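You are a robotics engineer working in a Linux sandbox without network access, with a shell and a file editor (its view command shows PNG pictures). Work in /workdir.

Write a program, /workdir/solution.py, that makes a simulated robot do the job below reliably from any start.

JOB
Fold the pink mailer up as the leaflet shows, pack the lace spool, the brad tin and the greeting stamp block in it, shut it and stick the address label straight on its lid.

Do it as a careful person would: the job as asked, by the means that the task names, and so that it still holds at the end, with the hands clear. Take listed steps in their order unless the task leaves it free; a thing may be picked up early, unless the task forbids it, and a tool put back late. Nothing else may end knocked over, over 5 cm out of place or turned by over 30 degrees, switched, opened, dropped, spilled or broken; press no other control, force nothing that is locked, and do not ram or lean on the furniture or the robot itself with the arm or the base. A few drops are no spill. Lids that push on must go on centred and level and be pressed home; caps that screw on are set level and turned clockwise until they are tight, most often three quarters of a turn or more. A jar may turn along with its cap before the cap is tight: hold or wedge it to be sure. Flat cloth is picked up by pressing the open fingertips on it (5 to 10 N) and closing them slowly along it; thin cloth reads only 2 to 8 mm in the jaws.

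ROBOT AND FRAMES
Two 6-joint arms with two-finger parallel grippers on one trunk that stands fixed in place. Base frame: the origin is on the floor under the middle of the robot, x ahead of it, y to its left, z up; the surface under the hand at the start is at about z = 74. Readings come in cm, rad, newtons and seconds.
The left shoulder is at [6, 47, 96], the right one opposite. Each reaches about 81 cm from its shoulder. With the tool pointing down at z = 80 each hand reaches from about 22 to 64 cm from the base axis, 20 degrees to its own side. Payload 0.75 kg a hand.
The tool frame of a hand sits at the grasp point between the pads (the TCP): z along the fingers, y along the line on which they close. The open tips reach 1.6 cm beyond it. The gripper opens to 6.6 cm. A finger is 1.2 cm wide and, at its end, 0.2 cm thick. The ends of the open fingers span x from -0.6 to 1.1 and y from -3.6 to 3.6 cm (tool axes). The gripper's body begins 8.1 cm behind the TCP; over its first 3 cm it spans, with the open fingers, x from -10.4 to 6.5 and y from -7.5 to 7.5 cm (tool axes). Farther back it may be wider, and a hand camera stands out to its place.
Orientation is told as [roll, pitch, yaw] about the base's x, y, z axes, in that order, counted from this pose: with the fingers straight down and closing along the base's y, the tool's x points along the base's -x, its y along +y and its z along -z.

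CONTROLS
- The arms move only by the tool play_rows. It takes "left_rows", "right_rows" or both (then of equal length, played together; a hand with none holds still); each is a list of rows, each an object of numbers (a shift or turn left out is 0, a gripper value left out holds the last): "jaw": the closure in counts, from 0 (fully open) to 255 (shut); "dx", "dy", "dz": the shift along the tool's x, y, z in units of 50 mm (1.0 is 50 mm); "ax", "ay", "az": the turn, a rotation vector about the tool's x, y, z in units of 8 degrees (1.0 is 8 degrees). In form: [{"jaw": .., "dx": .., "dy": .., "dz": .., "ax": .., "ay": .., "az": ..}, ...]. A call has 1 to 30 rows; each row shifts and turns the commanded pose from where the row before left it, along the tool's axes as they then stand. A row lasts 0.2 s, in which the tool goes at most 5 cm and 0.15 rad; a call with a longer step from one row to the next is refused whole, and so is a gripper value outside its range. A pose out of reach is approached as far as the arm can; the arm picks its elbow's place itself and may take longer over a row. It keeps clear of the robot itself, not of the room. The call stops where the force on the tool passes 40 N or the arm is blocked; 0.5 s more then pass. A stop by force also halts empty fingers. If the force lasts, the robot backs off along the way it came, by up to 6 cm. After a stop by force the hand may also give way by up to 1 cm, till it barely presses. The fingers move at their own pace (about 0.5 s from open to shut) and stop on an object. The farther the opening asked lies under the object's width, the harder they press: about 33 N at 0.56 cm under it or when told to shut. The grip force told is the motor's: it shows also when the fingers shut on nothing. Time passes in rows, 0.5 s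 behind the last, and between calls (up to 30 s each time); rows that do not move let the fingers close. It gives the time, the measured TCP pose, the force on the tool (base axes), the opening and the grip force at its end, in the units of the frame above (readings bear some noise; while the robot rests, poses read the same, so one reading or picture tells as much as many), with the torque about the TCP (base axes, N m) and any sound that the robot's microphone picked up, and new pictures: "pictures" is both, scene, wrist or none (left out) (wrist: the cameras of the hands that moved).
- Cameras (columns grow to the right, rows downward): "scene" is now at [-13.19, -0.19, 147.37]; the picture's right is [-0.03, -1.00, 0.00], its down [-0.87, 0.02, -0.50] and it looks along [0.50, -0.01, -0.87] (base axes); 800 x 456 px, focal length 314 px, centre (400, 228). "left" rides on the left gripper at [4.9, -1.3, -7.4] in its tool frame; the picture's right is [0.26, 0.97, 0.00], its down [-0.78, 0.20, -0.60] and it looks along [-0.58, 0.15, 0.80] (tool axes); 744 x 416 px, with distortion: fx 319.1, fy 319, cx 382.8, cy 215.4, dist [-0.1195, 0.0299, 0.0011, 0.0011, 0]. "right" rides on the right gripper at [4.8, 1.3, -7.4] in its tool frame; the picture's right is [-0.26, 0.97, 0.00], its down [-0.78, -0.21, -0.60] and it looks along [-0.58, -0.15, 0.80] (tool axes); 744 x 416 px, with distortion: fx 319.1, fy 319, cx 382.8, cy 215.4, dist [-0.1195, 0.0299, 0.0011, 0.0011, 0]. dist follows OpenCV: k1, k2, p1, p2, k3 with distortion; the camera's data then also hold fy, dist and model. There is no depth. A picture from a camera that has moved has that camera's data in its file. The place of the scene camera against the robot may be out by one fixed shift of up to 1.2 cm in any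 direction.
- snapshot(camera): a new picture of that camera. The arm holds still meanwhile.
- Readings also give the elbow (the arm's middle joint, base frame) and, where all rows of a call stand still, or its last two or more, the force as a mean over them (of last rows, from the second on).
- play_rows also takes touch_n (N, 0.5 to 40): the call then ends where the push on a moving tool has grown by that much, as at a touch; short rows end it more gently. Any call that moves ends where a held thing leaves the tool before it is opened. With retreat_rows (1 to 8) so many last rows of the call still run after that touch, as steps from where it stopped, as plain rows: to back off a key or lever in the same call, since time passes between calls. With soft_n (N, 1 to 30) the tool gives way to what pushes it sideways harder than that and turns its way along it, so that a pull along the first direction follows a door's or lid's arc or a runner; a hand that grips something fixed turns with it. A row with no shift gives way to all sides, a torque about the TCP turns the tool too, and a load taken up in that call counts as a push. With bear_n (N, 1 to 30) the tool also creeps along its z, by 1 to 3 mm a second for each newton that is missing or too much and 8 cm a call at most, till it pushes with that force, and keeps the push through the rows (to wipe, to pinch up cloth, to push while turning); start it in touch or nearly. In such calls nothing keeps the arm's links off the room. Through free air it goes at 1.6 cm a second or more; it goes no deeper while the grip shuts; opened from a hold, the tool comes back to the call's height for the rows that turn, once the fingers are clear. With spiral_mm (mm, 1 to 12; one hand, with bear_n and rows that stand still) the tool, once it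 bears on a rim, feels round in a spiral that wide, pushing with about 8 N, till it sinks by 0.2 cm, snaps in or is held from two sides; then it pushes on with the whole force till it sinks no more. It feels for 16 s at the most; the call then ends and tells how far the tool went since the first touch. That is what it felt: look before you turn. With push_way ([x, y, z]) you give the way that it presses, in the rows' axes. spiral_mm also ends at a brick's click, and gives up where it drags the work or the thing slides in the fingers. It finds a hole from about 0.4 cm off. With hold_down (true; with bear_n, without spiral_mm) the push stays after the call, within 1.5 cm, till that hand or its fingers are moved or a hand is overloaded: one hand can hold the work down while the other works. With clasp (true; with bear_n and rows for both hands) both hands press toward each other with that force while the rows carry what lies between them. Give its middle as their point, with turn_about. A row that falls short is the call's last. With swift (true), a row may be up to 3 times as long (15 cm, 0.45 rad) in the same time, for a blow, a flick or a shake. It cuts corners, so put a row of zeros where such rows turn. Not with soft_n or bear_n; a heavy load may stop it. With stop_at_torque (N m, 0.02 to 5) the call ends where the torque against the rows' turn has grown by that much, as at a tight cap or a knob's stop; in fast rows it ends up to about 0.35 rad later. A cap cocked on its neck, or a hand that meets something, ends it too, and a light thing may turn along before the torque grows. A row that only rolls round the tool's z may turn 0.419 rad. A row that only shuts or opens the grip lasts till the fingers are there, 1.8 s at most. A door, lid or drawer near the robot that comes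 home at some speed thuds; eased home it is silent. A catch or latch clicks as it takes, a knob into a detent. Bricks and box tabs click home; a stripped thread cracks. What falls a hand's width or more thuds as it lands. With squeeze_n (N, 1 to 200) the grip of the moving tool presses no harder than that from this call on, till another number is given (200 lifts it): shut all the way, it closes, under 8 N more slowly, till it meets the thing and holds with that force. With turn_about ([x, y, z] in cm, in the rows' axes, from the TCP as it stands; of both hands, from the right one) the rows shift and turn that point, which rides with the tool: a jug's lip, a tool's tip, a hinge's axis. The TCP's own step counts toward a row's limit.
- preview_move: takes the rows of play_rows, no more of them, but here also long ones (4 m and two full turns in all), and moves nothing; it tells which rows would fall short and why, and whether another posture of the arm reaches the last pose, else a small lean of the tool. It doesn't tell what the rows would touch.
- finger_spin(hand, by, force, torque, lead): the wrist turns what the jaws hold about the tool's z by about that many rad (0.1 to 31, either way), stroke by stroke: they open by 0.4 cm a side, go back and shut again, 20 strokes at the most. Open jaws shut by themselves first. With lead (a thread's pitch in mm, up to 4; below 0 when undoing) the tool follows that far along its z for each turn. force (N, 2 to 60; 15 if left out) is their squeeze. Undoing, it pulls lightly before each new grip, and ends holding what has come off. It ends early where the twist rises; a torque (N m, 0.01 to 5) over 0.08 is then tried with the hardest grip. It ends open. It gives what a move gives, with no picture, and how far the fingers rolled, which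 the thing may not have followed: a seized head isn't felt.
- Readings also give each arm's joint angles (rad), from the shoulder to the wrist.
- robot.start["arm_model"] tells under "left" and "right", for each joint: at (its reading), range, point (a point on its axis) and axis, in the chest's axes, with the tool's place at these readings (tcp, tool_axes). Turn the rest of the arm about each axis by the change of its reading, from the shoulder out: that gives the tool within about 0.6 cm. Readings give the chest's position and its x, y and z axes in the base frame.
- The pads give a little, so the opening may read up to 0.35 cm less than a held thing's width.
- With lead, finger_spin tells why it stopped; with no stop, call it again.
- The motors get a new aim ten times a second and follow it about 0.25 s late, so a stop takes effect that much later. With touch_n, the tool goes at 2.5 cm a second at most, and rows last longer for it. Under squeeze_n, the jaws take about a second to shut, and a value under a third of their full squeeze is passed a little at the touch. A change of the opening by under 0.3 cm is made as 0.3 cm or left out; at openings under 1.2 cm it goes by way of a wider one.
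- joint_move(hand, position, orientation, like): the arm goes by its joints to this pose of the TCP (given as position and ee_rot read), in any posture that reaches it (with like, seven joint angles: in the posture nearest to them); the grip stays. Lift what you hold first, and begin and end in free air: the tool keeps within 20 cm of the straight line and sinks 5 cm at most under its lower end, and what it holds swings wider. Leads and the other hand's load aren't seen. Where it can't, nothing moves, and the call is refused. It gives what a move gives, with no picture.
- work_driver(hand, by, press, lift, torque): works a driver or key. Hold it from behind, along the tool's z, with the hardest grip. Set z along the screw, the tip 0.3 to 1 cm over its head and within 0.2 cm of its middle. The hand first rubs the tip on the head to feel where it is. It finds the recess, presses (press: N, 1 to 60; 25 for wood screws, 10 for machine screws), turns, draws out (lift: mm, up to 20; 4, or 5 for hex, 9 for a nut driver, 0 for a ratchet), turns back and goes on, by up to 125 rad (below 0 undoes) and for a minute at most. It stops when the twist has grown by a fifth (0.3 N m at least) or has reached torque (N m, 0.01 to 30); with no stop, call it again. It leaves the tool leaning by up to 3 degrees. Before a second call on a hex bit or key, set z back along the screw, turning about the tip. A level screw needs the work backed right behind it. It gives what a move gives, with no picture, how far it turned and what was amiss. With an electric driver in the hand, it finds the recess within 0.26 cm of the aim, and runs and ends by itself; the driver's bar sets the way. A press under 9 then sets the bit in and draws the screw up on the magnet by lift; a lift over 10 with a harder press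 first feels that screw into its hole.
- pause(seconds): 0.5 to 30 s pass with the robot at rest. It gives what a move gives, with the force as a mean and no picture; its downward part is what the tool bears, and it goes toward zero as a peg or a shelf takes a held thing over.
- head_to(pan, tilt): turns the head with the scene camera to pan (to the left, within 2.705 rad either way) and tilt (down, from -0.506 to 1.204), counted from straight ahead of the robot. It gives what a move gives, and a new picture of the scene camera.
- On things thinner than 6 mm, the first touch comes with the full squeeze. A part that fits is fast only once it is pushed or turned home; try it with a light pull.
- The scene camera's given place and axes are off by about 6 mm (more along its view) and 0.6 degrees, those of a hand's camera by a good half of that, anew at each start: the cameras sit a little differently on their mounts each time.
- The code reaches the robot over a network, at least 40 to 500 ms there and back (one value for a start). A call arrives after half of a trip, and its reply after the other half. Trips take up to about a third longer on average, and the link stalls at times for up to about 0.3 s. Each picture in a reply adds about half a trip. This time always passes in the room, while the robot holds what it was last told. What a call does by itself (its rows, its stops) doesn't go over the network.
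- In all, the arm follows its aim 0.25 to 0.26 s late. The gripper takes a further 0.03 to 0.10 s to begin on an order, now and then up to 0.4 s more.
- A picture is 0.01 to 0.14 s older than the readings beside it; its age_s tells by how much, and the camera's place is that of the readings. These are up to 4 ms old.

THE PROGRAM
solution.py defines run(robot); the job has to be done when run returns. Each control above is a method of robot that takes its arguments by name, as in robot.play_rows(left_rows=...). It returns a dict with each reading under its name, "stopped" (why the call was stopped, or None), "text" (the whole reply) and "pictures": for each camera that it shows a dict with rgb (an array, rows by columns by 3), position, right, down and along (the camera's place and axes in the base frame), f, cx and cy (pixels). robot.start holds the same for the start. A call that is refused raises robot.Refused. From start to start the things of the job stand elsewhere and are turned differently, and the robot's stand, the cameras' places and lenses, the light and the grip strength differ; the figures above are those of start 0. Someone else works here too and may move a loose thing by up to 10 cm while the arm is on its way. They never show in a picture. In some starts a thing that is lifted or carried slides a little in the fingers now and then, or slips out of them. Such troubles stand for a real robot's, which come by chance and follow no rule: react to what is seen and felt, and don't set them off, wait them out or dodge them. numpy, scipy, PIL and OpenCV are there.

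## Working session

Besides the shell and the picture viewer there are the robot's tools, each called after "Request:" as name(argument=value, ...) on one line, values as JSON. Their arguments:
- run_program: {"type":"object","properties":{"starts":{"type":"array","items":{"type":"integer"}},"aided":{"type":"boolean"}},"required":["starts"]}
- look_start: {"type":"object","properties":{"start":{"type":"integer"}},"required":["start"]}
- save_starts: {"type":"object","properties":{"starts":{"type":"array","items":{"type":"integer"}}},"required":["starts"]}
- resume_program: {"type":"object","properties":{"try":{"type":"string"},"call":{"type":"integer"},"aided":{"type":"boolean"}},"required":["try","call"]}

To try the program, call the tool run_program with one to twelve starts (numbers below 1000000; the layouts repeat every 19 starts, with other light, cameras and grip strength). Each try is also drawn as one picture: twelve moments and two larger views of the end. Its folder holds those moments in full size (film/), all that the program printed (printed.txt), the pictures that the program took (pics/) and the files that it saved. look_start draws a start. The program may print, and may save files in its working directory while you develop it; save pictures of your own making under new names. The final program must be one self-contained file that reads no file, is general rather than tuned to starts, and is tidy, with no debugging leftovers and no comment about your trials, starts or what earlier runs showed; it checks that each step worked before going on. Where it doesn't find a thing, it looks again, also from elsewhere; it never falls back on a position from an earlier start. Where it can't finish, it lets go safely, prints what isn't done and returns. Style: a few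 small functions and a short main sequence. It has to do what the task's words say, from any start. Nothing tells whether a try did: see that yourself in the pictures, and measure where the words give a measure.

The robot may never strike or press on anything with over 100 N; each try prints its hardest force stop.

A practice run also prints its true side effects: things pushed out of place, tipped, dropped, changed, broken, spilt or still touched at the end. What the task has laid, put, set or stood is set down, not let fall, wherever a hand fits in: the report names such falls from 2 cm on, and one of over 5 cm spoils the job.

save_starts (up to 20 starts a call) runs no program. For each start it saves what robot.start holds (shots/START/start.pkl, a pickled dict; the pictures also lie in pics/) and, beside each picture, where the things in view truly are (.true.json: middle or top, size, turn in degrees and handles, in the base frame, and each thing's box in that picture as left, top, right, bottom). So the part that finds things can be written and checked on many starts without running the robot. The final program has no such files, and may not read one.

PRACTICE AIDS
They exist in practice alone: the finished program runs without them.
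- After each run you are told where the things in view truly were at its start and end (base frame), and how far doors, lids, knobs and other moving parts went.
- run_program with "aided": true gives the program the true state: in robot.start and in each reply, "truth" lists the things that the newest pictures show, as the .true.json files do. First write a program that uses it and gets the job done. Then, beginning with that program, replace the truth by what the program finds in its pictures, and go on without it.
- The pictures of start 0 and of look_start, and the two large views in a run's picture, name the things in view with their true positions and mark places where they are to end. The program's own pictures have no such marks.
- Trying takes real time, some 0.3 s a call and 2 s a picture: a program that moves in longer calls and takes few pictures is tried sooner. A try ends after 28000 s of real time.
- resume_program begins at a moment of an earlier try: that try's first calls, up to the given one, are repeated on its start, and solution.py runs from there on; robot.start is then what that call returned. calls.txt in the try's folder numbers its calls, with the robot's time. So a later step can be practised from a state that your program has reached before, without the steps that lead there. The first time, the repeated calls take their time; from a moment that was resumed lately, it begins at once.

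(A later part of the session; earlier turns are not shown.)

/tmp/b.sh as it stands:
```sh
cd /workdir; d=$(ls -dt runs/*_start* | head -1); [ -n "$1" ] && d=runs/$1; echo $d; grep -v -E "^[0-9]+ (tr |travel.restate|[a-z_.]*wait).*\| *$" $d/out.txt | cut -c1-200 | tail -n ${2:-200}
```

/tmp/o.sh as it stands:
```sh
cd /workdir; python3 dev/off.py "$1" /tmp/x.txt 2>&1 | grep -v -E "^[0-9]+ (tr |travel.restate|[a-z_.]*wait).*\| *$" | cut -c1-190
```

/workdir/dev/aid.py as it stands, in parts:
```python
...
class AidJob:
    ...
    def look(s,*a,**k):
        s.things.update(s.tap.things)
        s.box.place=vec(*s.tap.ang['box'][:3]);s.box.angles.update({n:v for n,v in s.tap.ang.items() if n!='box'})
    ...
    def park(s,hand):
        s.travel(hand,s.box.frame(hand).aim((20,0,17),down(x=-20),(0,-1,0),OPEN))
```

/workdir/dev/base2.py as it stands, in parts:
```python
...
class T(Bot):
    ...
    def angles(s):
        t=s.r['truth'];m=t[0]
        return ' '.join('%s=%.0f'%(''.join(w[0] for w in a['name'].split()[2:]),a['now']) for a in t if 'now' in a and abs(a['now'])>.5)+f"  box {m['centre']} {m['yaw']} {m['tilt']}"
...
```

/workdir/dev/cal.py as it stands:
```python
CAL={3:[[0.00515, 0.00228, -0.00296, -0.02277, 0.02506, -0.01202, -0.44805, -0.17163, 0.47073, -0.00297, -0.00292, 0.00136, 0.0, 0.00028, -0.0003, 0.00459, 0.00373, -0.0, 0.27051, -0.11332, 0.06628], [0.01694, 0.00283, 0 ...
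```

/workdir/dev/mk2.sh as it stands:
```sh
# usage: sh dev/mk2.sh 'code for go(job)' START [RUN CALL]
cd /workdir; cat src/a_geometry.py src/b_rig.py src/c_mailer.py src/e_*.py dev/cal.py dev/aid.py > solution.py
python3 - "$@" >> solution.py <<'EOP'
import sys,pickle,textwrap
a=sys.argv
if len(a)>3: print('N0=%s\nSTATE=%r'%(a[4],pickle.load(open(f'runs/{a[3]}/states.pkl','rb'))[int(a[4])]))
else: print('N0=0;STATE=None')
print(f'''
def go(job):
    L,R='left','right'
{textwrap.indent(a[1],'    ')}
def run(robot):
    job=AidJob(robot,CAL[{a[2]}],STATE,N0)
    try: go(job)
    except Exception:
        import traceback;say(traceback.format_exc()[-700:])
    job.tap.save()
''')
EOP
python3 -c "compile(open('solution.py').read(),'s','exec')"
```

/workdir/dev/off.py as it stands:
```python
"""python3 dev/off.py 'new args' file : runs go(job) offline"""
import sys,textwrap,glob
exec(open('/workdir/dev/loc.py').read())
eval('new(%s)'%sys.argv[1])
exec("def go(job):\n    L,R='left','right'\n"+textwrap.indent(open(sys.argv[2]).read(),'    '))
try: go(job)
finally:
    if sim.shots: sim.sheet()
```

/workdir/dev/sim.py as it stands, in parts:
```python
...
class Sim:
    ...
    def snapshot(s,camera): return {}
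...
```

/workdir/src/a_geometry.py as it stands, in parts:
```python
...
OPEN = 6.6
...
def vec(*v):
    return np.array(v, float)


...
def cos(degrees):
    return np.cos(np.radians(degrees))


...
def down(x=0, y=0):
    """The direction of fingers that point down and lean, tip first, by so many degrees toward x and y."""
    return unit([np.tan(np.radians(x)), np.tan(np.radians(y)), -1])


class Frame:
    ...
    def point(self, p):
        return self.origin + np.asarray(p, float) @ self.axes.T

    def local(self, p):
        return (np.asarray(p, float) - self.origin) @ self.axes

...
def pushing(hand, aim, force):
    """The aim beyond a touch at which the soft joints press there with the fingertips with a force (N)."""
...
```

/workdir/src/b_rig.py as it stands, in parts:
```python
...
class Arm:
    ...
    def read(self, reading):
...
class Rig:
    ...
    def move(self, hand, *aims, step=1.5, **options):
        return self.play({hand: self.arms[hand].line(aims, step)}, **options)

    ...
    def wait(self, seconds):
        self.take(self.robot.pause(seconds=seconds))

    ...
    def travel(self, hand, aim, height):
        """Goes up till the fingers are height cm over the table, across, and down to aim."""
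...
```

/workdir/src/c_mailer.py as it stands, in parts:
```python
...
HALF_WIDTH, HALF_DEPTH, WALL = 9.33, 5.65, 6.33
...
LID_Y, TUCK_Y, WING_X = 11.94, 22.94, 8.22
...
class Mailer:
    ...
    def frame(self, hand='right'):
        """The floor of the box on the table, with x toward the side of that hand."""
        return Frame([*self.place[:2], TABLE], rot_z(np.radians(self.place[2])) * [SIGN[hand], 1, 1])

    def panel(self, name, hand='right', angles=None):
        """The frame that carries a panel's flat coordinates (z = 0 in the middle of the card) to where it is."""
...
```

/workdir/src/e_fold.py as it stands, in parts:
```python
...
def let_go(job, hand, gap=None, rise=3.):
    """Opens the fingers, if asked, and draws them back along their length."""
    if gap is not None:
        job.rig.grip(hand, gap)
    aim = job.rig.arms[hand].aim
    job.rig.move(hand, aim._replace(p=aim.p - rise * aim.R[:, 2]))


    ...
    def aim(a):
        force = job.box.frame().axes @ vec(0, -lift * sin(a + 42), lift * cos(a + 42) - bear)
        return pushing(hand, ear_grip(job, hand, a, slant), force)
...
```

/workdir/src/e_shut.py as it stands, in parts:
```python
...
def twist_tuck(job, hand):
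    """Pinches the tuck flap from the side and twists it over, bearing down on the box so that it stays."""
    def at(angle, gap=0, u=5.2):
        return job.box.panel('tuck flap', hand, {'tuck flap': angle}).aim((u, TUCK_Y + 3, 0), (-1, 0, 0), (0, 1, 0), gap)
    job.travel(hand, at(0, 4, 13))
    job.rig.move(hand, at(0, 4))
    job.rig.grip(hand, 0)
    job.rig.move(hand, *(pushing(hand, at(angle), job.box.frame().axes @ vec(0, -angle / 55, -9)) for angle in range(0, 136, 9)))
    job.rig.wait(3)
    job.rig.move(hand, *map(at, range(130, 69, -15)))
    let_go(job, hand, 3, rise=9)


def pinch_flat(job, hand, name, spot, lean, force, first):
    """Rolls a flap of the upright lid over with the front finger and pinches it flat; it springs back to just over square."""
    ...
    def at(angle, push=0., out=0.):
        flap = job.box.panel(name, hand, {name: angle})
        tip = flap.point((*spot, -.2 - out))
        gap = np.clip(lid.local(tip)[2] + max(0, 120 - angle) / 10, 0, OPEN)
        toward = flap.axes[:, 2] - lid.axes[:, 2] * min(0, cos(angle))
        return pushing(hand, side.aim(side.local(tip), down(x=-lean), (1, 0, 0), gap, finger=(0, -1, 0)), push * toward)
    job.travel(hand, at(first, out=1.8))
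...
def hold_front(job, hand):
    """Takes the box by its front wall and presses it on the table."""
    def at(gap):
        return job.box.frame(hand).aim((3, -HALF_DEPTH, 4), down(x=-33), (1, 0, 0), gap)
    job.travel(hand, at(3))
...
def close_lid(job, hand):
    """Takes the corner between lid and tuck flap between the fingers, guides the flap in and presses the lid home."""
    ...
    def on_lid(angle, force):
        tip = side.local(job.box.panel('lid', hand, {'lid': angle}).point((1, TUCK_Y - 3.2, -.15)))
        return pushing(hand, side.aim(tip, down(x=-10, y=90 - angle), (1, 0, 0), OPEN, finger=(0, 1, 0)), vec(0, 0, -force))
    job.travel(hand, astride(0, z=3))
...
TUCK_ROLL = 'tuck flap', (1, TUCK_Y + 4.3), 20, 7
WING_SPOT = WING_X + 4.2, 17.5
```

```bash
cd /workdir; python3 - <<'E'
s=open('src/e_shut.py').read()
s=s.replace("job.rig.move(hand, *(pushing(hand, at(angle), job.box.frame().axes @ vec(0, -angle / 55, -9)) for angle in range(0, 136, 9)))","job.rig.move(hand, *map(at, range(0, 136, 9)))")
s=s.replace("aim((3, -HALF_DEPTH, 4), down(x=-33)","aim((3.9, -HALF_DEPTH, 4.5), down(x=-40)")
s=s.replace(", bearing down on the box so that it stays.",".")
open('src/e_shut.py','w').write(s)
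E
cat > /tmp/x.txt <<'E'
job.height=15
job.park(L);job.look()
hold_front(job,L);job.look()
job.height=22
twist_tuck(job,R);job.park(R);job.look()
pinch_flat(job,R,*TUCK_ROLL,job.box.angles['tuck flap']);job.look()
job.park(R);job.look()
pinch_flat(job,R,'right lid wing',WING_SPOT,50,5,job.box.angles['right lid wing']);let_go(job,R,rise=6);job.look()
let_go(job,L,3,6)
E
sh dev/mk2.sh "$(cat /tmp/x.txt)" 0 062_start0 224
```

```text
(no output)
```

Request:
resume_program(try="062_start0", call=224, aided=true)

```text
start 0: the program ran to its end; ended at 732 s after 30 calls; force stops 0; side effects: none; picture: runs/063_start0/film.png
truly, at the start (base frame, cm): pink mailer middle [31.5, -7.0, 74.1], turned -54.0 degrees; lace spool middle [28.0, 34.5, 75.3], turned 88.0 degrees; pink mailer inside top [31.9, -6.8, 74.3], turned -54.0 degrees; brad tin middle [27.6, 25.1, 75.3], turned -92.0 degrees; greeting stamp block middle [32.8, 29.6, 75.3], turned -92.0 degrees; address label middle [39.6, 29.4, 82.0], turned -92.0 degrees; pink mailer back wall middle [38.6, -1.8, 74.1], turned to -0.0 degrees (shut 90.0, open 0.0); pink mailer left back ear middle [31.7, 7.4, 74.1], turned to 0.0 degrees (shut 90.0, open 0.0); pink mailer lid middle [45.6, 3.3, 74.1], turned to -0.0 degrees (shut 90.0, open 0.0); pink mailer left outer wall middle [24.1, 3.0, 74.1], turned to -0.0 degrees (shut 90.0, open 0.0); pink mailer right back ear middle [45.3, -11.1, 74.1], turned to 0.0 degrees (shut 90.0, open 0.0); pink mailer front wall middle [24.5, -12.2, 74.1], turned to 0.0 degrees (shut 90.0, open 0.0); pink mailer left lid wing middle [39.4, 11.8, 74.1], turned to 0.0 degrees (shut 90.0, open 0.0); pink mailer right outer wall middle [39.0, -17.1,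 74.1], turned to -0.0 degrees (shut 90.0, open 0.0); pink mailer left wall top middle [22.1, 5.8, 74.1], turned to 0.0 degrees (shut 90.0, open 0.0); pink mailer right lid wing middle [51.9, -5.1, 74.1], turned to 0.0 degrees (shut 90.0, open 0.0)
truly, at the end (base frame, cm): pink mailer middle [38.3, 0.1, 74.1], turned -85.0 degrees; lace spool middle [39.5, 3.8, 75.1], turned -164.0 degrees; pink mailer inside top [38.7, 0.1, 74.3], turned -85.0 degrees; brad tin middle [39.8, -3.3, 75.1], turned 170.0 degrees; greeting stamp block middle [36.5, 0.0, 75.1], turned -87.0 degrees; address label middle [39.7, 29.4, 82.0], turned -92.0 degrees; pink mailer left wall top middle [37.5, 9.1, 80.4], turned to 91.9 degrees (shut 90.0, open 0.0); pink mailer left front ear middle [34.4, 8.8, 77.2], turned to 89.5 degrees (shut 90.0, open 0.0); pink mailer left inner wall middle [37.5, 8.7, 77.3], turned to 87.5 degrees (shut 90.0, open 0.0); pink mailer left outer wall middle [37.5, 9.4, 77.3], turned to 89.6 degrees (shut 90.0, open 0.0); pink mailer right lid wing middle [42.3, -7.2, 86.0], turned to 103.2 degrees (shut 90.0, open 0.0); pink mailer front wall middle [32.7, -0.4, 77.3], turned to 90.1 degrees (shut 90.0, open 0.0); pink mailer left back ear middle [40.6, 9.4, 77.2], turned to 89.5 degrees (shut 90.0, open 0.0); pink mailer left lid wing middle [42.9, 11.1, 86.0], turned to 0.1 degrees (shut 90.0, open 0.0); pink mailer right wall top middle [39.1, -8.9, 80.5], turned to 80.7 degrees (shut 90.0, open 0.0); pink mailer tuck flap middle [41.0, 0.3, 91.5], turned to 87.7 degrees (shut 90.0, open 0.0)
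truly, parts that move: pink mailer back wall turns from 90 (shut) to 0 (open) degrees: -0 at the start, -0 to 90.5 on the way, 89.9 at the end; pink mailer left back ear turns from 90 (shut) to 0 (open) degrees: 0 at the start, 0 to 89.5 on the way, 89.5 at the end; pink mailer lid turns from 90 (shut) to 0 (open) degrees: -0 at the start, -2 to 3.3 on the way, 0.8 at the end; pink mailer left outer wall turns from 90 (shut) to 0 (open) degrees: -0 at the start, -0 to 89.6 on the way, 89.6 at the end; pink mailer right back ear turns from 90 (shut) to 0 (open) degrees: 0 at the start, 0 to 89.5 on the way, 89.5 at the end; pink mailer front wall turns from 90 (shut) to 0 (open) degrees: 0 at the start, 0 to 90.8 on the way, 90.1 at the end; pink mailer left lid wing turns from 90 (shut) to 0 (open) degrees: 0 at the start, 0 to 0.1 on the way, 0.1 at the end; pink mailer right outer wall turns from 90 (shut) to 0 (open) degrees: -0 at the start, -0 to 89.6 on the way, 89.6 at the end
```

```bash
sed -i 's/| cut -c1-200/| sed -E "s\/ (spool|tin|block)\\[[^]]*\\]t[0-4]\\b\/\/g" | cut -c1-200/' /tmp/b.sh; sh /tmp/b.sh
```

```text
runs/063_start0
225 tr l [20.1 -0.1 17.2] e[0.1 -0.1 0.2] F[-2 4 -1] w6.6 | bw=90 lbe=90 low=90 rbe=90 fw=90 row=90 lwt=92 liw=87 rwt=81 riw=99 lfe=90 rfe=90 box[37.8 -0.5 -87 0] 
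227 hold_front.grip l [3.9 -5.6 4.4] e[0 0 -0.1] F[-1 1 3] w0.2 |  
228 go.hold_front l [3.9 -5.6 4.4] e[-0.8 0.5 1.4] F[0 1 16] w0.2 |  
230 go.twist_tuck r [5.1 5.5 20.5] e[-0.1 -0.2 0.1] F[2 -4 2] w4.0 |  
231 twist_tuck.grip r [5.1 5.7 20.6] e[-0.1 0 0.2] F[3 -2 2] w0.2 |  
232 go.twist_tuck r [5 2.8 15.5] e[-0.3 -0.5 -0.1] F[2 -5 2] w0.2 | l=3 rlw=-26 tf=126 
233 go.twist_tuck r [5 2.9 15.3] e[-0.2 -0.7 0] F[3 -6 2] w0.2 | rlw=-29 tf=129 
234 twist_tuck.wait |  box[37.9 -0.4 -86 0] 
235 go.twist_tuck r [4.9 2.4 18.6] e[-0.3 -0.4 0.2] F[-1 0 -1] w0.2 | l=1 rlw=-14 tf=68 
236 let_go.grip r [5.2 2.7 18.7] e[0 -0.2 0.3] F[0 0 -3] w3.0 |  
237 twist_tuck.let_go r [14.2 2.8 18.8] e[0 -0.1 0.3] F[-1 4 -3] w3.0 |  
240 go.pinch_flat r [1 5 13.5] e[-0.1 0.1 0.5] F[5 -7 2] w1.3/4 | tf=166 
241 go.pinch_flat r [1 5.4 13.4] e[0 -0.1 0.3] F[6 -7 2] w0.7/21 | tf=172 
243 go.pinch_flat r [1 4.5 19.3] e[0 0 0.2] F[-2 3 -2] w6.6 | tf=104 
246 go.pinch_flat r [5.5 4.2 12.1] e[0.7 0.8 -0.1] F[5 -5 2] w3.4 | rlw=136 tf=102 
247 go.pinch_flat r [5 5.9 12.1] e[1.1 1 0] F[-1 1 -1] w1.2 | l=-1 rlw=163 tf=100 box[38.3 0.1 -84 0] stopped in row 3 (right hand): the held thing left the tool; the commanded pose 
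248 go.pinch_flat l [4.2 -5.2 4.3] e[-0.5 0.9 1.3] F[1 0 11] w0.2 r [4.9 6 12.2] e[1 1.1 0.2] F[6 -3 -2] w1.2 |  box[38.4 0.2 -83 1] 
249 go.pinch_flat r [4.6 6.4 12.6] e[0.6 0.8 0.6] F[7 -5 -1] w0.7/14 | rlw=172 tf=98 box[38.6 0.4 -82 2] 
251 go.pinch_flat r [9.7 5.1 13.1] e[-0.2 0.3 1.1] F[-3 6 -3] w6.6 | l=1 rlw=103 tf=88 box[38.4 0.2 -84 0] 
252 go.let_go r [14.3 5 17] e[-0.2 0.1 1.1] F[-2 4 -3] w6.6 |  
253 let_go.grip l [3.9 -5.6 4.3] e[-0.5 0.9 1.3] F[1 -1 0] w3.0 |  box[38.3 0.1 -85 0] 
254 go.let_go l [7.7 -6 8.6] e[-0.4 0.2 0.9] F[-3 2 -4] w3.0 |  
```

```bash
cd /workdir; python3 - <<'E'
import pickle
for e in pickle.load(open('runs/063_start0/log.pkl','rb')):
    if e['n']==247: print(e['r']['stopped'])
s=open('src/e_shut.py').read()
s=s.replace("range(0, 136, 9)","range(0, 121, 10)").replace("range(130, 69, -15)","range(105, 59, -15)").replace("u=5.2","u=5.6").replace("WING_X + 4.2, 17.5","WING_X + 4.1, 16.6")
open('src/e_shut.py','w').write(s)
E
cat > /tmp/x.txt <<'E'
job.height=22
for h in (L,R): job.rig.arms[h].exact=False;job.park(h)
job.look()
hold_front(job,R);job.look()
pinch_flat(job,L,'left lid wing',WING_SPOT,58,5,0);let_go(job,L,rise=6);job.look()
let_go(job,R,3,6)
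job.park(L);job.park(R);job.look()
job.tap.snapshot(camera='scene')
close_lid(job,R)
job.rig.wait(10)
job.tap.snapshot(camera='scene')
E
sh dev/mk2.sh "$(cat /tmp/x.txt)" 0 063_start0 254
```

```text
stopped in row 3 (right hand): the held thing left the tool; the commanded pose is now the measured one
```

Request:
resume_program(try="063_start0", call=254, aided=true)

```text
start 0: the program ran to its end; ended at 841 s after 29 calls; force stops 0; side effects: none; picture: runs/064_start0/film.png
truly, at the start (base frame, cm): pink mailer middle [31.5, -7.0, 74.1], turned -54.0 degrees; lace spool middle [28.0, 34.5, 75.3], turned 88.0 degrees; pink mailer inside top [31.9, -6.8, 74.3], turned -54.0 degrees; brad tin middle [27.6, 25.1, 75.3], turned -92.0 degrees; greeting stamp block middle [32.8, 29.6, 75.3], turned -92.0 degrees; address label middle [39.6, 29.4, 82.0], turned -92.0 degrees; pink mailer back wall middle [38.6, -1.8, 74.1], turned to -0.0 degrees (shut 90.0, open 0.0); pink mailer left back ear middle [31.7, 7.4, 74.1], turned to 0.0 degrees (shut 90.0, open 0.0); pink mailer lid middle [45.6, 3.3, 74.1], turned to -0.0 degrees (shut 90.0, open 0.0); pink mailer left outer wall middle [24.1, 3.0, 74.1], turned to -0.0 degrees (shut 90.0, open 0.0); pink mailer right back ear middle [45.3, -11.1, 74.1], turned to 0.0 degrees (shut 90.0, open 0.0); pink mailer front wall middle [24.5, -12.2, 74.1], turned to 0.0 degrees (shut 90.0, open 0.0); pink mailer left lid wing middle [39.4, 11.8, 74.1], turned to 0.0 degrees (shut 90.0, open 0.0); pink mailer right outer wall middle [39.0, -17.1, 74.1], turned to -0.0 degrees (shut 90.0, open 0.0); pink mailer left wall top middle [22.1, 5.8, 74.1], turned to 0.0 degrees (shut 90.0, open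 0.0); pink mailer right lid wing middle [51.9, -5.1, 74.1], turned to 0.0 degrees (shut 90.0, open 0.0)
truly, at the end (base frame, cm): pink mailer middle [42.4, 0.3, 74.1], turned -88.0 degrees; lace spool middle [44.0, 4.0, 75.1], turned -169.0 degrees; pink mailer inside top [42.8, 0.3, 74.3], turned -88.0 degrees; brad tin middle [45.2, -3.3, 75.1], turned 164.0 degrees; greeting stamp block middle [40.2, 0.6, 75.1], turned -94.0 degrees; address label middle [39.7, 29.4, 82.0], turned -92.0 degrees; pink mailer tuck flap middle [41.2, 0.3, 88.6], turned to 104.0 degrees (shut 90.0, open 0.0); pink mailer front wall middle [36.7, 0.1, 77.3], turned to 90.6 degrees (shut 90.0, open 0.0); pink mailer right lid wing middle [43.9, -7.3, 84.5], turned to 103.0 degrees (shut 90.0, open 0.0); pink mailer lid middle [45.7, 0.4, 85.4], turned to 25.2 degrees (shut 90.0, open 0.0); pink mailer right wall top middle [42.6, -8.7, 80.5], turned to 80.7 degrees (shut 90.0, open 0.0); pink mailer left lid wing middle [43.4, 8.0, 84.5], turned to 103.0 degrees (shut 90.0, open 0.0); pink mailer right inner wall middle [42.6, -8.3, 77.5], turned to 98.5 degrees (shut 90.0, open 0.0); pink mailer left wall top middle [42.1, 9.3, 80.4], turned to 91.8 degrees (shut 90.0, open 0.0); pink mailer left inner wall middle [42.1, 8.9, 77.3], turned to 87.5 degrees (shut 90.0, open 0.0); pink mailer left outer wall middle [42.1, 9.6, 77.3], turned to 89.6 degrees (shut 90.0, open 0.0)
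truly, parts that move: pink mailer back wall turns from 90 (shut) to 0 (open) degrees: -0 at the start, -0 to 90.5 on the way, 89.7 at the end; pink mailer left back ear turns from 90 (shut) to 0 (open) degrees: 0 at the start, 0 to 89.5 on the way, 89.5 at the end; pink mailer lid turns from 90 (shut) to 0 (open) degrees: -0 at the start, -2 to 31.5 on the way, 25.2 at the end; pink mailer left outer wall turns from 90 (shut) to 0 (open) degrees: -0 at the start, -0 to 89.6 on the way, 89.6 at the end; pink mailer right back ear turns from 90 (shut) to 0 (open) degrees: 0 at the start, 0 to 89.5 on the way, 89.5 at the end; pink mailer front wall turns from 90 (shut) to 0 (open) degrees: 0 at the start, 0 to 90.8 on the way, 90.6 at the end; pink mailer left lid wing turns from 90 (shut) to 0 (open) degrees: 0 at the start, 0 to 172 on the way, 103 at the end; pink mailer right outer wall turns from 90 (shut) to 0 (open) degrees: -0 at the start, -0 to 89.6 on the way, 89.6 at the end
```

```bash
sh /tmp/b.sh
```

```text
runs/064_start0
255 tr l [8 -6.2 23.3] e[-0.1 0.1 1.1] F[0 0 -2] w3.0 | bw=90 lbe=90 low=90 rbe=90 fw=90 row=90 lwt=92 rlw=103 liw=88 tf=88 rwt=81 riw=99 lfe=90 rfe=90 box[38.3 0.1 -85 0] 
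262 hold_front.grip r [4 -5.7 4.4] e[0.1 -0.1 -0.1] F[0 1 4] w0.2 |  
263 go.hold_front r [4 -5.8 4.3] e[-0.6 0.5 1.3] F[0 -2 15] w0.2 |  
265 go.pinch_flat l [5.4 4.3 11.2] e[0.4 0.7 0] F[5 -3 2] w2.9 | llw=142 
266 go.pinch_flat l [4.2 5.2 11.2] e[0.1 0.4 0.1] F[3 -2 2] w1.3 | llw=168 
267 go.pinch_flat l [4.1 5.7 11.2] e[0 0.1 0.1] F[7 -5 4] w0.8/26 | llw=172 
269 go.pinch_flat l [9.9 4.8 11.2] e[-0.1 0 0.2] F[-4 4 -3] w6.6 | llw=103 
270 go.let_go l [15 4.9 14.5] e[0 0.1 0.3] F[-3 4 -3] w6.6 |  
271 let_go.grip r [3.9 -5.7 4.3] e[-0.6 0.5 1.3] F[1 0 1] w3.0 |  
272 go.let_go r [8.1 -6.1 8] e[-0.2 0 0.3] F[-3 3 -3] w3.0 |  
277 go.close_lid r [1 -1.8 11.7] e[-0.1 -0.1 0.8] F[-5 3 0] w4.5 | l=32 tf=115 box[41.6 0.4 -90 0] 
278 go.close_lid r [1.2 -3.1 7.7] e[0 -0.1 0] F[-1 1 2] w4.5 | l=29 tf=104 box[41.8 0.3 -89 0] 
279 go.close_lid r [2.1 -6.4 4.4] e[0 -0.2 0.1] F[1 -1 3] w6.6 | tf=111 box[42.3 0.3 -88 0] 
281 go.close_lid r [1 -5.3 10.9] e[0 0.1 0.3] F[0 1 -4] w6.6 | l=25 tf=104 
```

```bash
cd /workdir; ls runs/064_start0/film runs/064_start0/pics; grep -E "^27[3-9]" runs/064_start0/calls.txt; python3 - <<'E'
import cv2,glob,numpy as np
fs=sorted(glob.glob('runs/064_start0/film/*.png'))[6:12]
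ims=[cv2.imread(f) for f in fs];print(ims[0].shape)
h,w=ims[0].shape[:2]
c=[cv2.resize(i[int(h*.1):int(h*.6),int(w*.35):int(w*.7)],None,fx=1.6*800/w,fy=1.6*800/w) for i in ims]
cv2.imwrite('v/a.png',np.vstack([np.hstack(c[:3]),np.hstack(c[3:])]))
E
```

```text
runs/064_start0/film:
00_619s.png
01_654s.png
02_654s.png
03_690s.png
04_727s.png
05_727s.png
06_768s.png
07_768s.png
08_800s.png
09_841s.png
10_841s.png
11_841s.png

runs/064_start0/pics:
338_scene.json
338_scene.png
346_scene.json
346_scene.png
273 794.1 s play_rows
274 799.5 s play_rows
275 799.8 s snapshot
276 804.4 s play_rows
277 811.2 s play_rows
278 814.6 s play_rows
279 820.4 s play_rows
(400, 640, 3)
```

View /workdir/v/a.png

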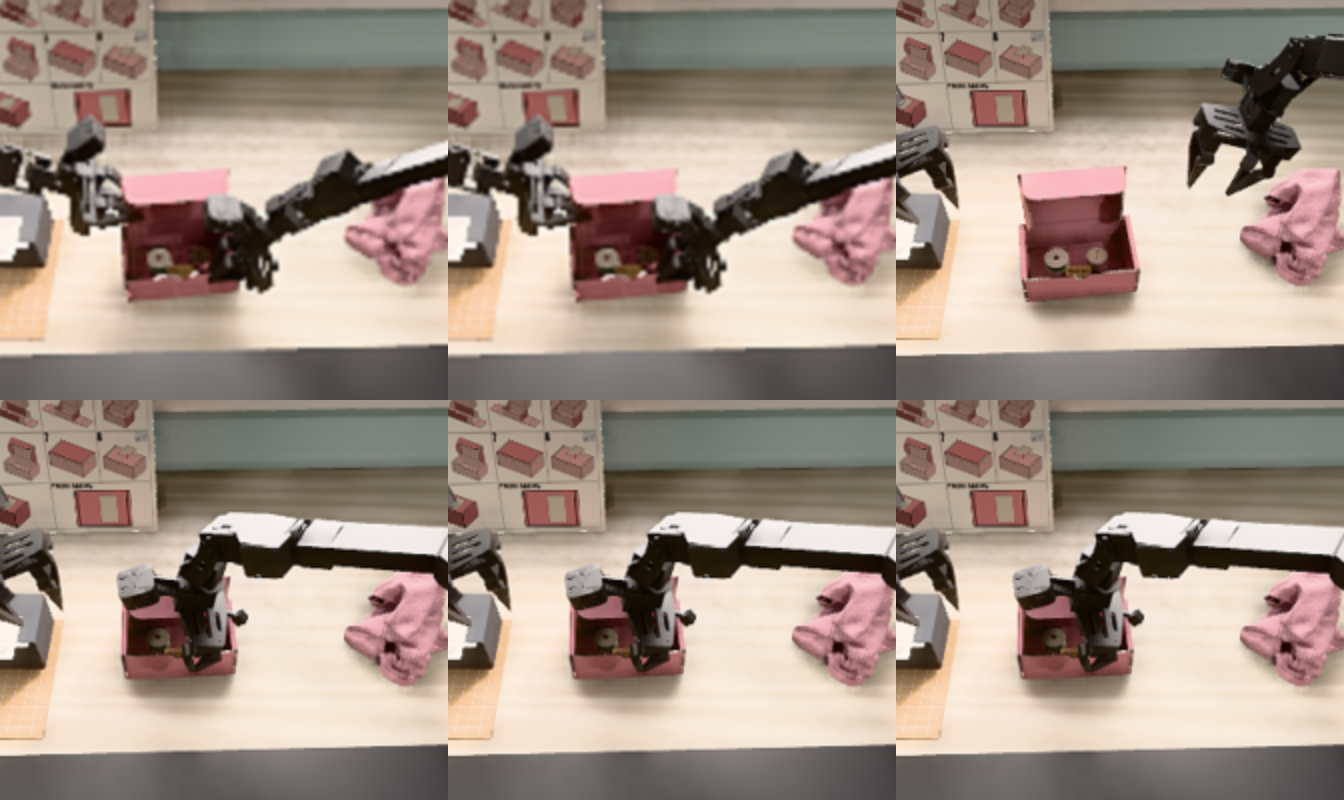

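```bash
cd /workdir; cat > /tmp/x.txt <<'E'
job.height=22;hand=R
side = job.box.frame(hand)
def astride(angle, force=0., z=0.):
    lean = .3 * angle
    depth = 4.2 / (np.tan(np.radians(angle - lean)) + np.tan(np.radians(68 - angle + lean)))
    tuck = job.box.panel('tuck flap', hand, {'lid': angle, 'tuck flap': 112})
    tip = side.local(tuck.point((1, TUCK_Y + depth / cos(68 - angle + lean), -.15)))
    aim = side.aim(tip + (0, 0, z), down(x=-10, y=lean), (1, 0, 0), 4.5, finger=(0, -1, 0))
    return pushing(hand, aim, side.axes @ vec(0, -.15 * force, -force))
job.travel(hand, astride(0, z=3))
for angle in range(0, 69, 5):
    job.rig.move(hand, astride(angle, 9 - .07 * angle), step=.5)
E
sh dev/mk2.sh "$(cat /tmp/x.txt)" 0 064_start0 275; sh /tmp/o.sh "err=.1,place=(38,0,-90),angles={**$(cat /tmp/tray.txt),'tuck flap':95,'left lid wing':103,'right lid wing':103},my=2.1,ratio=.6,mu=.65"
```

```text
1 tr r [28.1 -5.2 26.4] e[0.1 0.1 0] F[0 0 0] w6.6 | fw=90 bw=91 tf=95 lfe=90 lbe=90 low=90 lwt=90 liw=90 llw=103 rfe=90 rbe=90 row=90 rwt=90 riw=90 rlw=103 box[38 0 -90 0] 
4 go r [0.8 2.8 15.1] e[-0.3 -0.1 0.7] F[2 -2 7] w4.5 | l=6 tf=116 
5 go r [0.9 2.3 14.9] e[-0.2 0.2 0.7] F[-2 1 3] w4.6 | l=8 
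6 go r [0.9 1.9 14.7] e[-0.2 0.4 0.9] F[-2 2 5] w4.6 | l=11 
7 go r [1.1 1.1 14.2] e[-0.1 0.3 0.8] F[-2 2 5] w4.5 | l=16 
8 go r [1.1 0.6 13.7] e[-0.1 0.4 0.8] F[0 1 6] w4.6 | l=20 
9 go r [1.1 0.2 13.4] e[-0.1 0.6 0.9] F[-1 1 6] w4.6 | l=24 
10 go r [1.2 -0.6 12.9] e[0 0.4 0.9] F[-1 1 5] w4.5 | l=30 tf=113 
11 go r [1.2 -1 12] e[0 0.4 0.6] F[0 0 5] w4.5 | l=36 tf=115 
12 go r [1.2 -1.5 11.6] e[0 0.3 0.7] F[0 0 5] w4.5 | l=41 tf=113 
13 go r [1.1 -1.8 10.9] e[-0.1 0.3 0.5] F[1 -1 5] w4.5 | l=46 
14 go r [1.1 -2.2 10.3] e[-0.1 0.2 0.6] F[1 -1 5] w4.5 | l=51 
15 go r [1.1 -2.4 9.8] e[-0.1 0.2 0.6] F[1 -1 5] w4.5 | l=56 
16 go r [1 -2.5 9.4] e[-0.2 0.3 0.8] F[2 -1 5] w4.5 | l=59 
17 go r [1 -2.8 8.7] e[-0.2 0.1 0.7] F[1 -1 4] w4.5 | l=64 tf=110 
```

Request:
resume_program(try="064_start0", call=275, aided=true)

```text
start 0: the program ran to its end; ended at 822 s after 15 calls; force stops 0; side effects: swap box flap is still touched; picture: runs/065_start0/film.png
truly, at the start (base frame, cm): pink mailer middle [31.5, -7.0, 74.1], turned -54.0 degrees; lace spool middle [28.0, 34.5, 75.3], turned 88.0 degrees; pink mailer inside top [31.9, -6.8, 74.3], turned -54.0 degrees; brad tin middle [27.6, 25.1, 75.3], turned -92.0 degrees; greeting stamp block middle [32.8, 29.6, 75.3], turned -92.0 degrees; address label middle [39.6, 29.4, 82.0], turned -92.0 degrees; pink mailer back wall middle [38.6, -1.8, 74.1], turned to -0.0 degrees (shut 90.0, open 0.0); pink mailer left back ear middle [31.7, 7.4, 74.1], turned to 0.0 degrees (shut 90.0, open 0.0); pink mailer lid middle [45.6, 3.3, 74.1], turned to -0.0 degrees (shut 90.0, open 0.0); pink mailer left outer wall middle [24.1, 3.0, 74.1], turned to -0.0 degrees (shut 90.0, open 0.0); pink mailer right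 back ear middle [45.3, -11.1, 74.1], turned to 0.0 degrees (shut 90.0, open 0.0); pink mailer front wall middle [24.5, -12.2, 74.1], turned to 0.0 degrees (shut 90.0, open 0.0); pink mailer left lid wing middle [39.4, 11.8, 74.1], turned to 0.0 degrees (shut 90.0, open 0.0); pink mailer right outer wall middle [39.0, -17.1, 74.1], turned to -0.0 degrees (shut 90.0, open 0.0); pink mailer left wall top middle [22.1, 5.8, 74.1], turned to 0.0 degrees (shut 90.0, open 0.0); pink mailer right lid wing middle [51.9, -5.1, 74.1], turned to 0.0 degrees (shut 90.0, open 0.0)
truly, at the end (base frame, cm): pink mailer middle [42.6, 0.2, 74.1], turned -89.0 degrees; address label middle [39.7, 29.4, 82.0], turned -92.0 degrees; pink mailer tuck flap middle [37.8, 0.1, 83.0], turned to 94.9 degrees (shut 90.0, open 0.0); pink mailer lid middle [43.7, 0.2, 83.0], turned to 65.0 degrees (shut 90.0, open 0.0); pink mailer front wall middle [36.6, 0.1, 77.3], turned to 85.3 degrees (shut 90.0, open 0.0); pink mailer right lid wing middle [42.7, -7.5, 81.0], turned to 103.0 degrees (shut 90.0, open 0.0); pink mailer right wall top middle [42.7, -8.9, 80.5], turned to 80.7 degrees (shut 90.0, open 0.0); pink mailer right inner wall middle [42.7, -8.5, 77.5], turned to 98.5 degrees (shut 90.0, open 0.0); pink mailer left wall top middle [42.4, 9.2, 80.4], turned to 91.8 degrees (shut 90.0, open 0.0); pink mailer right outer wall middle [42.7, -9.2, 77.3], turned to 89.6 degrees (shut 90.0, open 0.0); pink mailer left front ear middle [39.0, 9.1, 77.4], turned to 89.5 degrees (shut 90.0, open 0.0); pink mailer left inner wall middle [42.4, 8.8, 77.3], turned to 87.5 degrees (shut 90.0, open 0.0); pink mailer left outer wall middle [42.4, 9.5, 77.3], turned to 89.5 degrees (shut 90.0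, open 0.0); pink mailer back wall middle [48.4, 0.3, 77.3], turned to 86.9 degrees (shut 90.0, open 0.0); label feeder middle [43.7, 29.3, 78.2], turned -92.0 degrees; brown project board middle [37.6, 29.5, 74.2], turned -92.0 degrees
truly, parts that move: pink mailer back wall turns from 90 (shut) to 0 (open) degrees: -0 at the start, -0 to 90.4 on the way, 86.9 at the end; pink mailer left back ear turns from 90 (shut) to 0 (open) degrees: 0 at the start, 0 to 0 on the way, 0 at the end; pink mailer lid turns from 90 (shut) to 0 (open) degrees: -0 at the start, -1 to 65 on the way, 65 at the end; pink mailer left outer wall turns from 90 (shut) to 0 (open) degrees: -0 at the start, -0 to 89.6 on the way, 89.5 at the end; pink mailer right back ear turns from 90 (shut) to 0 (open) degrees: 0 at the start, 0 to 0 on the way, 0 at the end; pink mailer front wall turns from 90 (shut) to 0 (open) degrees: 0 at the start, 0 to 90.2 on the way, 85.3 at the end; pink mailer left lid wing turns from 90 (shut) to 0 (open) degrees: 0 at the start, 0 to 172 on the way, 103 at the end; pink mailer right outer wall turns from 90 (shut) to 0 (open) degrees: -0 at the start, -0 to 89.6 on the way, 89.6 at the end
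```

```bash
sh /tmp/b.sh
```

```text
runs/065_start0
276 tr r [0.9 3.6 19] e[-0.1 -0.1 0.1] F[-8 10 1] w4.5 | bw=90 lbe=90 low=90 rbe=90 fw=90 llw=103 row=90 lwt=92 rlw=103 liw=88 tf=88 rwt=81 riw=99 lfe=90 rfe=90 box[38.2 -0.2 -85 0] 
277 _run_code.go r [1 4.4 17.5] e[0 1.2 3.1] F[-3 6 24] w4.5 | tf=115 box[38.2 -0.2 -85 3] 
278 _run_code.go r [1 3.2 17.5] e[0 0.9 3.3] F[-3 5 14] w4.5 |  box[38.2 -0.2 -85 0] 
279 _run_code.go r [1 2.7 17.4] e[0 1.1 3.6] F[-1 3 16] w4.5 | l=3 
280 _run_code.go r [1 2.1 17.3] e[0 1.2 3.9] F[0 3 19] w4.5 | l=6 
281 _run_code.go r [1 1.5 17.1] e[-0.1 1.2 4.1] F[1 1 21] w4.5 | l=9 
282 _run_code.go r [1 1.2 17] e[-0.1 1.4 4.5] F[1 2 25] w4.5 | l=11 
283 _run_code.go r [0.8 -0.7 14.3] e[-0.3 0.2 2.3] F[-1 0 4] w4.5 | l=61 tf=110 box[39.2 0 -85 22] spool[40.9 3.8 75.6 -162]t22 tin[43.1 -3.2 75.1 170]t22 block[38 0 77 -88]t22 
284 _run_code.go r [0.8 -1.5 12.8] e[-0.4 -0.2 1.3] F[-4 2 3] w4.5 | l=53 tf=105 box[42.4 0.2 -89 0] 
285 _run_code.go r [0.8 -2 11.7] e[-0.3 -0.3 0.8] F[-7 4 2] w4.5 | l=59 
286 _run_code.go r [0.8 -2.1 11.5] e[-0.3 0 1.1] F[-5 3 3] w4.5 |  
287 _run_code.go r [0.8 -2.1 11.4] e[-0.3 0.3 1.6] F[-4 3 7] w4.5 |  
288 _run_code.go r [0.8 -2.1 11.3] e[-0.3 0.5 2.1] F[-2 0 9] w4.5 |  
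289 _run_code.go r [0.7 -2 11.2] e[-0.4 0.7 2.5] F[0 0 12] w4.5 | l=61 fw=88 tf=102 
290 _run_code.go r [0.7 -1.8 10.9] e[-0.4 1.1 2.8] F[2 -2 20] w4.6 | l=65 fw=85 tf=95 
```

```bash
cd /workdir; python3 - <<'E'
s=open('src/e_shut.py').read()
s=s.replace("def astride(angle, force=0., z=0.):","def astride(angle, force=0., z=0., gap=4.5):").replace("(1, 0, 0), 4.5, finger=(0, -1, 0))","(1, 0, 0), gap, finger=(0, -1, 0))")
s=s.replace("""    job.travel(hand, astride(0, z=3))
    job.rig.move(hand, *(astride(angle, 9 - .07 * angle) for angle in range(0, 69, 4)), step=.5)
""","""    job.travel(hand, astride(0, z=3, gap=OPEN))
    job.rig.move(hand, astride(0, 3, gap=OPEN), astride(0, 5, gap=5.5), astride(2, 7, gap=5), step=.4)
    job.rig.move(hand, *(astride(angle, 9 - .07 * angle) for angle in range(4, 37, 4)), step=.5)
    job.rig.move(hand, *(astride(angle, 9 - .07 * angle) for angle in range(40, 57, 4)), step=.5)
    job.rig.move(hand, *(astride(angle, 9 - .07 * angle) for angle in range(60, 69, 4)), step=.5)
""")
open('src/e_shut.py','w').write(s)
E
cat > /tmp/x.txt <<'E'
job.height=22
close_lid(job,R)
job.rig.wait(10)
job.park(R)
job.tap.snapshot(camera='scene')
E
sh dev/mk2.sh "$(cat /tmp/x.txt)" 0 064_start0 275
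```

```text
(no output)
```

Request:
resume_program(try="064_start0", call=275, aided=true)

```text
start 0: the program ran to its end; ended at 800 s after 0 calls; force stops 0; side effects: none; picture: runs/066_start0/film.png
truly, at the start (base frame, cm): pink mailer middle [31.5, -7.0, 74.1], turned -54.0 degrees; lace spool middle [28.0, 34.5, 75.3], turned 88.0 degrees; pink mailer inside top [31.9, -6.8, 74.3], turned -54.0 degrees; brad tin middle [27.6, 25.1, 75.3], turned -92.0 degrees; greeting stamp block middle [32.8, 29.6, 75.3], turned -92.0 degrees; address label middle [39.6, 29.4, 82.0], turned -92.0 degrees; pink mailer back wall middle [38.6, -1.8, 74.1], turned to -0.0 degrees (shut 90.0, open 0.0); pink mailer left back ear middle [31.7, 7.4, 74.1], turned to 0.0 degrees (shut 90.0, open 0.0); pink mailer lid middle [45.6, 3.3, 74.1], turned to -0.0 degrees (shut 90.0, open 0.0); pink mailer left outer wall middle [24.1, 3.0, 74.1], turned to -0.0 degrees (shut 90.0, open 0.0); pink mailer right back ear middle [45.3, -11.1, 74.1], turned to 0.0 degrees (shut 90.0, open 0.0); pink mailer front wall middle [24.5, -12.2, 74.1], turned to 0.0 degrees (shut 90.0, open 0.0); pink mailer left lid wing middle [39.4, 11.8, 74.1], turned to 0.0 degrees (shut 90.0, open 0.0); pink mailer right outer wall middle [39.0, -17.1, 74.1], turned to -0.0 degrees (shut 90.0, open 0.0); pink mailer left wall top middle [22.1, 5.8, 74.1], turned to 0.0 degrees (shut 90.0, open 0.0); pink mailer right lid wing middle [51.9, -5.1, 74.1], turned to 0.0 degrees (shut 90.0, open 0.0)
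truly, at the end (base frame, cm): pink mailer middle [38.2, -0.2, 74.1], turned -85.0 degrees; lace spool middle [39.4, 3.5, 75.1], turned -164.0 degrees; pink mailer inside top [38.6, -0.2, 74.3], turned -85.0 degrees; brad tin middle [39.8, -3.6, 75.1], turned 170.0 degrees; greeting stamp block middle [36.4, -0.3, 75.1], turned -88.0 degrees; address label middle [39.7, 29.4, 82.0], turned -92.0 degrees; pink mailer right lid wing middle [42.4, -7.6, 86.0], turned to 103.1 degrees (shut 90.0, open 0.0); pink mailer left lid wing middle [41.1, 7.7, 86.0], turned to 103.2 degrees (shut 90.0, open 0.0); pink mailer right wall top middle [39.0, -9.2, 80.5], turned to 80.7 degrees (shut 90.0, open 0.0); pink mailer left wall top middle [37.5, 8.8, 80.4], turned to 91.8 degrees (shut 90.0, open 0.0); label feeder middle [43.7, 29.3, 78.2], turned -92.0 degrees; pink mailer right outer wall middle [39.0, -9.6, 77.3], turned to 89.6 degrees (shut 90.0, open 0.0); pink mailer left outer wall middle [37.4, 9.1, 77.3], turned to 89.6 degrees (shut 90.0, open 0.0); pink mailer right inner wall middle [39.0, -8.8, 77.5], turned to 98.6 degrees (shut 90.0, open 0.0); pink mailer right back ear middle [42.1, -8.9, 77.2], turned to 89.5 degrees (shut 90.0, open 0.0); pink mailer left inner wall middle [37.5, 8.4, 77.3], turned to 87.5 degrees (shut 90.0, open 0.0)
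truly, parts that move: pink mailer back wall turns from 90 (shut) to 0 (open) degrees: -0 at the start, -0 to -0 on the way, -0 at the end; pink mailer left back ear turns from 90 (shut) to 0 (open) degrees: 0 at the start, 0 to 0 on the way, 0 at the end; pink mailer lid turns from 90 (shut) to 0 (open) degrees: -0 at the start, -0 to -0 on the way, -0 at the end; pink mailer left outer wall turns from 90 (shut) to 0 (open) degrees: -0 at the start, -0 to 89.6 on the way, 89.6 at the end; pink mailer right back ear turns from 90 (shut) to 0 (open) degrees: 0 at the start, 0 to 89.5 on the way, 89.5 at the end; pink mailer front wall turns from 90 (shut) to 0 (open) degrees: 0 at the start, 0 to 0 on the way, 0 at the end; pink mailer left lid wing turns from 90 (shut) to 0 (open) degrees: 0 at the start, 0 to 103.2 on the way, 103.2 at the end; pink mailer right outer wall turns from 90 (shut) to 0 (open) degrees: -0 at the start, -0 to 89.6 on the way, 89.6 at the end
```

```bash
sh /tmp/b.sh
```

```text
runs/066_start0
^^^^
  File "solution.py", line 901, in go
    close_lid(job,R)
    ~~~~~~~~~^^^^^^^
  File "solution.py", line 804, in close_lid
    job.travel(hand, astride(0, z=3, gap=OPEN))
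    ~~~~~~~~~~^^^^^^^^^^^^^^^^^^^^^^^^^^^^^^^^^
  File "solution.py", line 892, in travel
    else: s.rig.travel(hand,aim,s.height)
          ~~~~~~~~~~~~^^^^^^^^^^^^^^^^^^^
  File "solution.py", line 342, in travel
    path = arm.line([up], 3) + arm.arc(up, over) + [over] + arm.line([aim], 2, start=over)
                               ~~~~~~~^^^^^^^^^^
  File "solution.py", line 255, in arc
    raise Failed(f'a place is out of the {self.hand} arm\'s reach')
<run_path>.Failed: a place is out of the right arm's reach
```

```bash
cd /workdir; python3 - <<'E'
s=open('src/e_shut.py').read()
s=s.replace("down(x=-10, y=lean)","down(x=.4 * lean - 20, y=lean)").replace("down(x=-10, y=90 - angle)","down(x=-12, y=90 - angle)")
open('src/e_shut.py','w').write(s)
E
sh dev/mk2.sh "$(cat /tmp/x.txt)" 0 064_start0 275
```

```text
(no output)
```

Request:
resume_program(try="064_start0", call=275, aided=true)

```text
start 0: the program ran to its end; ended at 848 s after 11 calls; force stops 0; side effects: none; picture: runs/067_start0/film.png
truly, at the start (base frame, cm): pink mailer middle [31.5, -7.0, 74.1], turned -54.0 degrees; lace spool middle [28.0, 34.5, 75.3], turned 88.0 degrees; pink mailer inside top [31.9, -6.8, 74.3], turned -54.0 degrees; brad tin middle [27.6, 25.1, 75.3], turned -92.0 degrees; greeting stamp block middle [32.8, 29.6, 75.3], turned -92.0 degrees; address label middle [39.6, 29.4, 82.0], turned -92.0 degrees; pink mailer back wall middle [38.6, -1.8, 74.1], turned to -0.0 degrees (shut 90.0, open 0.0); pink mailer left back ear middle [31.7, 7.4, 74.1], turned to 0.0 degrees (shut 90.0, open 0.0); pink mailer lid middle [45.6, 3.3, 74.1], turned to -0.0 degrees (shut 90.0, open 0.0); pink mailer left outer wall middle [24.1, 3.0, 74.1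], turned to -0.0 degrees (shut 90.0, open 0.0); pink mailer right back ear middle [45.3, -11.1, 74.1], turned to 0.0 degrees (shut 90.0, open 0.0); pink mailer front wall middle [24.5, -12.2, 74.1], turned to 0.0 degrees (shut 90.0, open 0.0); pink mailer left lid wing middle [39.4, 11.8, 74.1], turned to 0.0 degrees (shut 90.0, open 0.0); pink mailer right outer wall middle [39.0, -17.1, 74.1], turned to -0.0 degrees (shut 90.0, open 0.0); pink mailer left wall top middle [22.1, 5.8, 74.1], turned to 0.0 degrees (shut 90.0, open 0.0); pink mailer right lid wing middle [51.9, -5.1, 74.1], turned to 0.0 degrees (shut 90.0, open 0.0)
truly, at the end (base frame, cm): pink mailer middle [36.7, -0.7, 74.1], turned -88.0 degrees; lace spool middle [38.2, 3.0, 75.1], turned -167.0 degrees; pink mailer inside top [37.1, -0.7, 74.3], turned -88.0 degrees; brad tin middle [38.2, -4.3, 75.1], turned 167.0 degrees; greeting stamp block middle [35.0, -0.6, 75.1], turned -90.0 degrees; address label middle [39.7, 29.4, 82.0], turned -92.0 degrees; pink mailer right wall top middle [37.0, -9.7, 80.5], turned to 80.7 degrees (shut 90.0, open 0.0); pink mailer left wall top middle [36.4, 8.3, 80.4], turned to 91.8 degrees (shut 90.0, open 0.0); pink mailer right lid wing middle [36.5, -8.4, 80.6], turned to 103.0 degrees (shut 90.0, open 0.0); pink mailer left lid wing middle [36.0, 6.9, 80.6], turned to 103.0 degrees (shut 90.0, open 0.0); label feeder middle [43.7, 29.3, 78.2], turned -92.0 degrees; pink mailer left outer wall middle [36.4, 8.6, 77.3], turned to 89.6 degrees (shut 90.0, open 0.0); pink mailer right outer wall middle [37.0, -10.1, 77.3], turned to 89.6 degrees (shut 90.0, open 0.0); pink mailer right back ear middle [40.1, -9.6, 77.1], turned to 89.5 degrees (shut 90.0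, open 0.0); pink mailer right inner wall middle [37.0, -9.4, 77.5], turned to 98.6 degrees (shut 90.0, open 0.0); pink mailer left inner wall middle [36.4, 7.9, 77.3], turned to 87.5 degrees (shut 90.0, open 0.0)
truly, parts that move: pink mailer back wall turns from 90 (shut) to 0 (open) degrees: -0 at the start, -0 to 91.3 on the way, 91.2 at the end; pink mailer left back ear turns from 90 (shut) to 0 (open) degrees: 0 at the start, 0 to 0 on the way, 0 at the end; pink mailer lid turns from 90 (shut) to 0 (open) degrees: -0 at the start, -1 to 91.5 on the way, 64.7 at the end; pink mailer left outer wall turns from 90 (shut) to 0 (open) degrees: -0 at the start, -0 to 89.6 on the way, 89.6 at the end; pink mailer right back ear turns from 90 (shut) to 0 (open) degrees: 0 at the start, 0 to 89.5 on the way, 89.5 at the end; pink mailer front wall turns from 90 (shut) to 0 (open) degrees: 0 at the start, 0 to 90.2 on the way, 89.5 at the end; pink mailer left lid wing turns from 90 (shut) to 0 (open) degrees: 0 at the start, 0 to 103.2 on the way, 103 at the end; pink mailer right outer wall turns from 90 (shut) to 0 (open) degrees: -0 at the start, -0 to 89.6 on the way, 89.6 at the end
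```

```bash
sh /tmp/b.sh
```

```text
runs/067_start0
276 tr r [0.9 4.5 18.8] e[-0.1 -0.2 -0.1] F[-1 3 2] w6.6 | bw=90 lbe=90 low=90 rbe=90 fw=90 llw=103 row=90 lwt=92 rlw=103 liw=88 tf=88 rwt=81 riw=99 lfe=90 rfe=90 box[38.2 -0.2 -85 0] 
277 go.close_lid r [0.8 3.1 15.3] e[-0.3 0 0.8] F[-7 6 2] w5.0 | l=5 tf=115 
278 go.close_lid r [1 -0.9 12.4] e[-0.1 0.5 1.1] F[-5 5 2] w4.5 | l=33 
279 go.close_lid r [1 -2.3 9.7] e[-0.2 0.3 0.6] F[-1 1 4] w4.5 | l=57 
280 go.close_lid r [1 -2.8 8] e[-0.2 0.1 0.4] F[0 -1 4] w4.5 | l=71 tf=112 
281 go.close_lid r [1.3 -5.2 6.5] e[-0.8 0.9 2.2] F[-1 2 19] w6.6 | bw=91 l=92 tf=103 box[36.7 -0.8 -88 0] 
283 go.close_lid r [1.1 -5 10.9] e[0.1 0.4 0.2] F[0 0 -4] w6.6 | l=65 tf=105 
```

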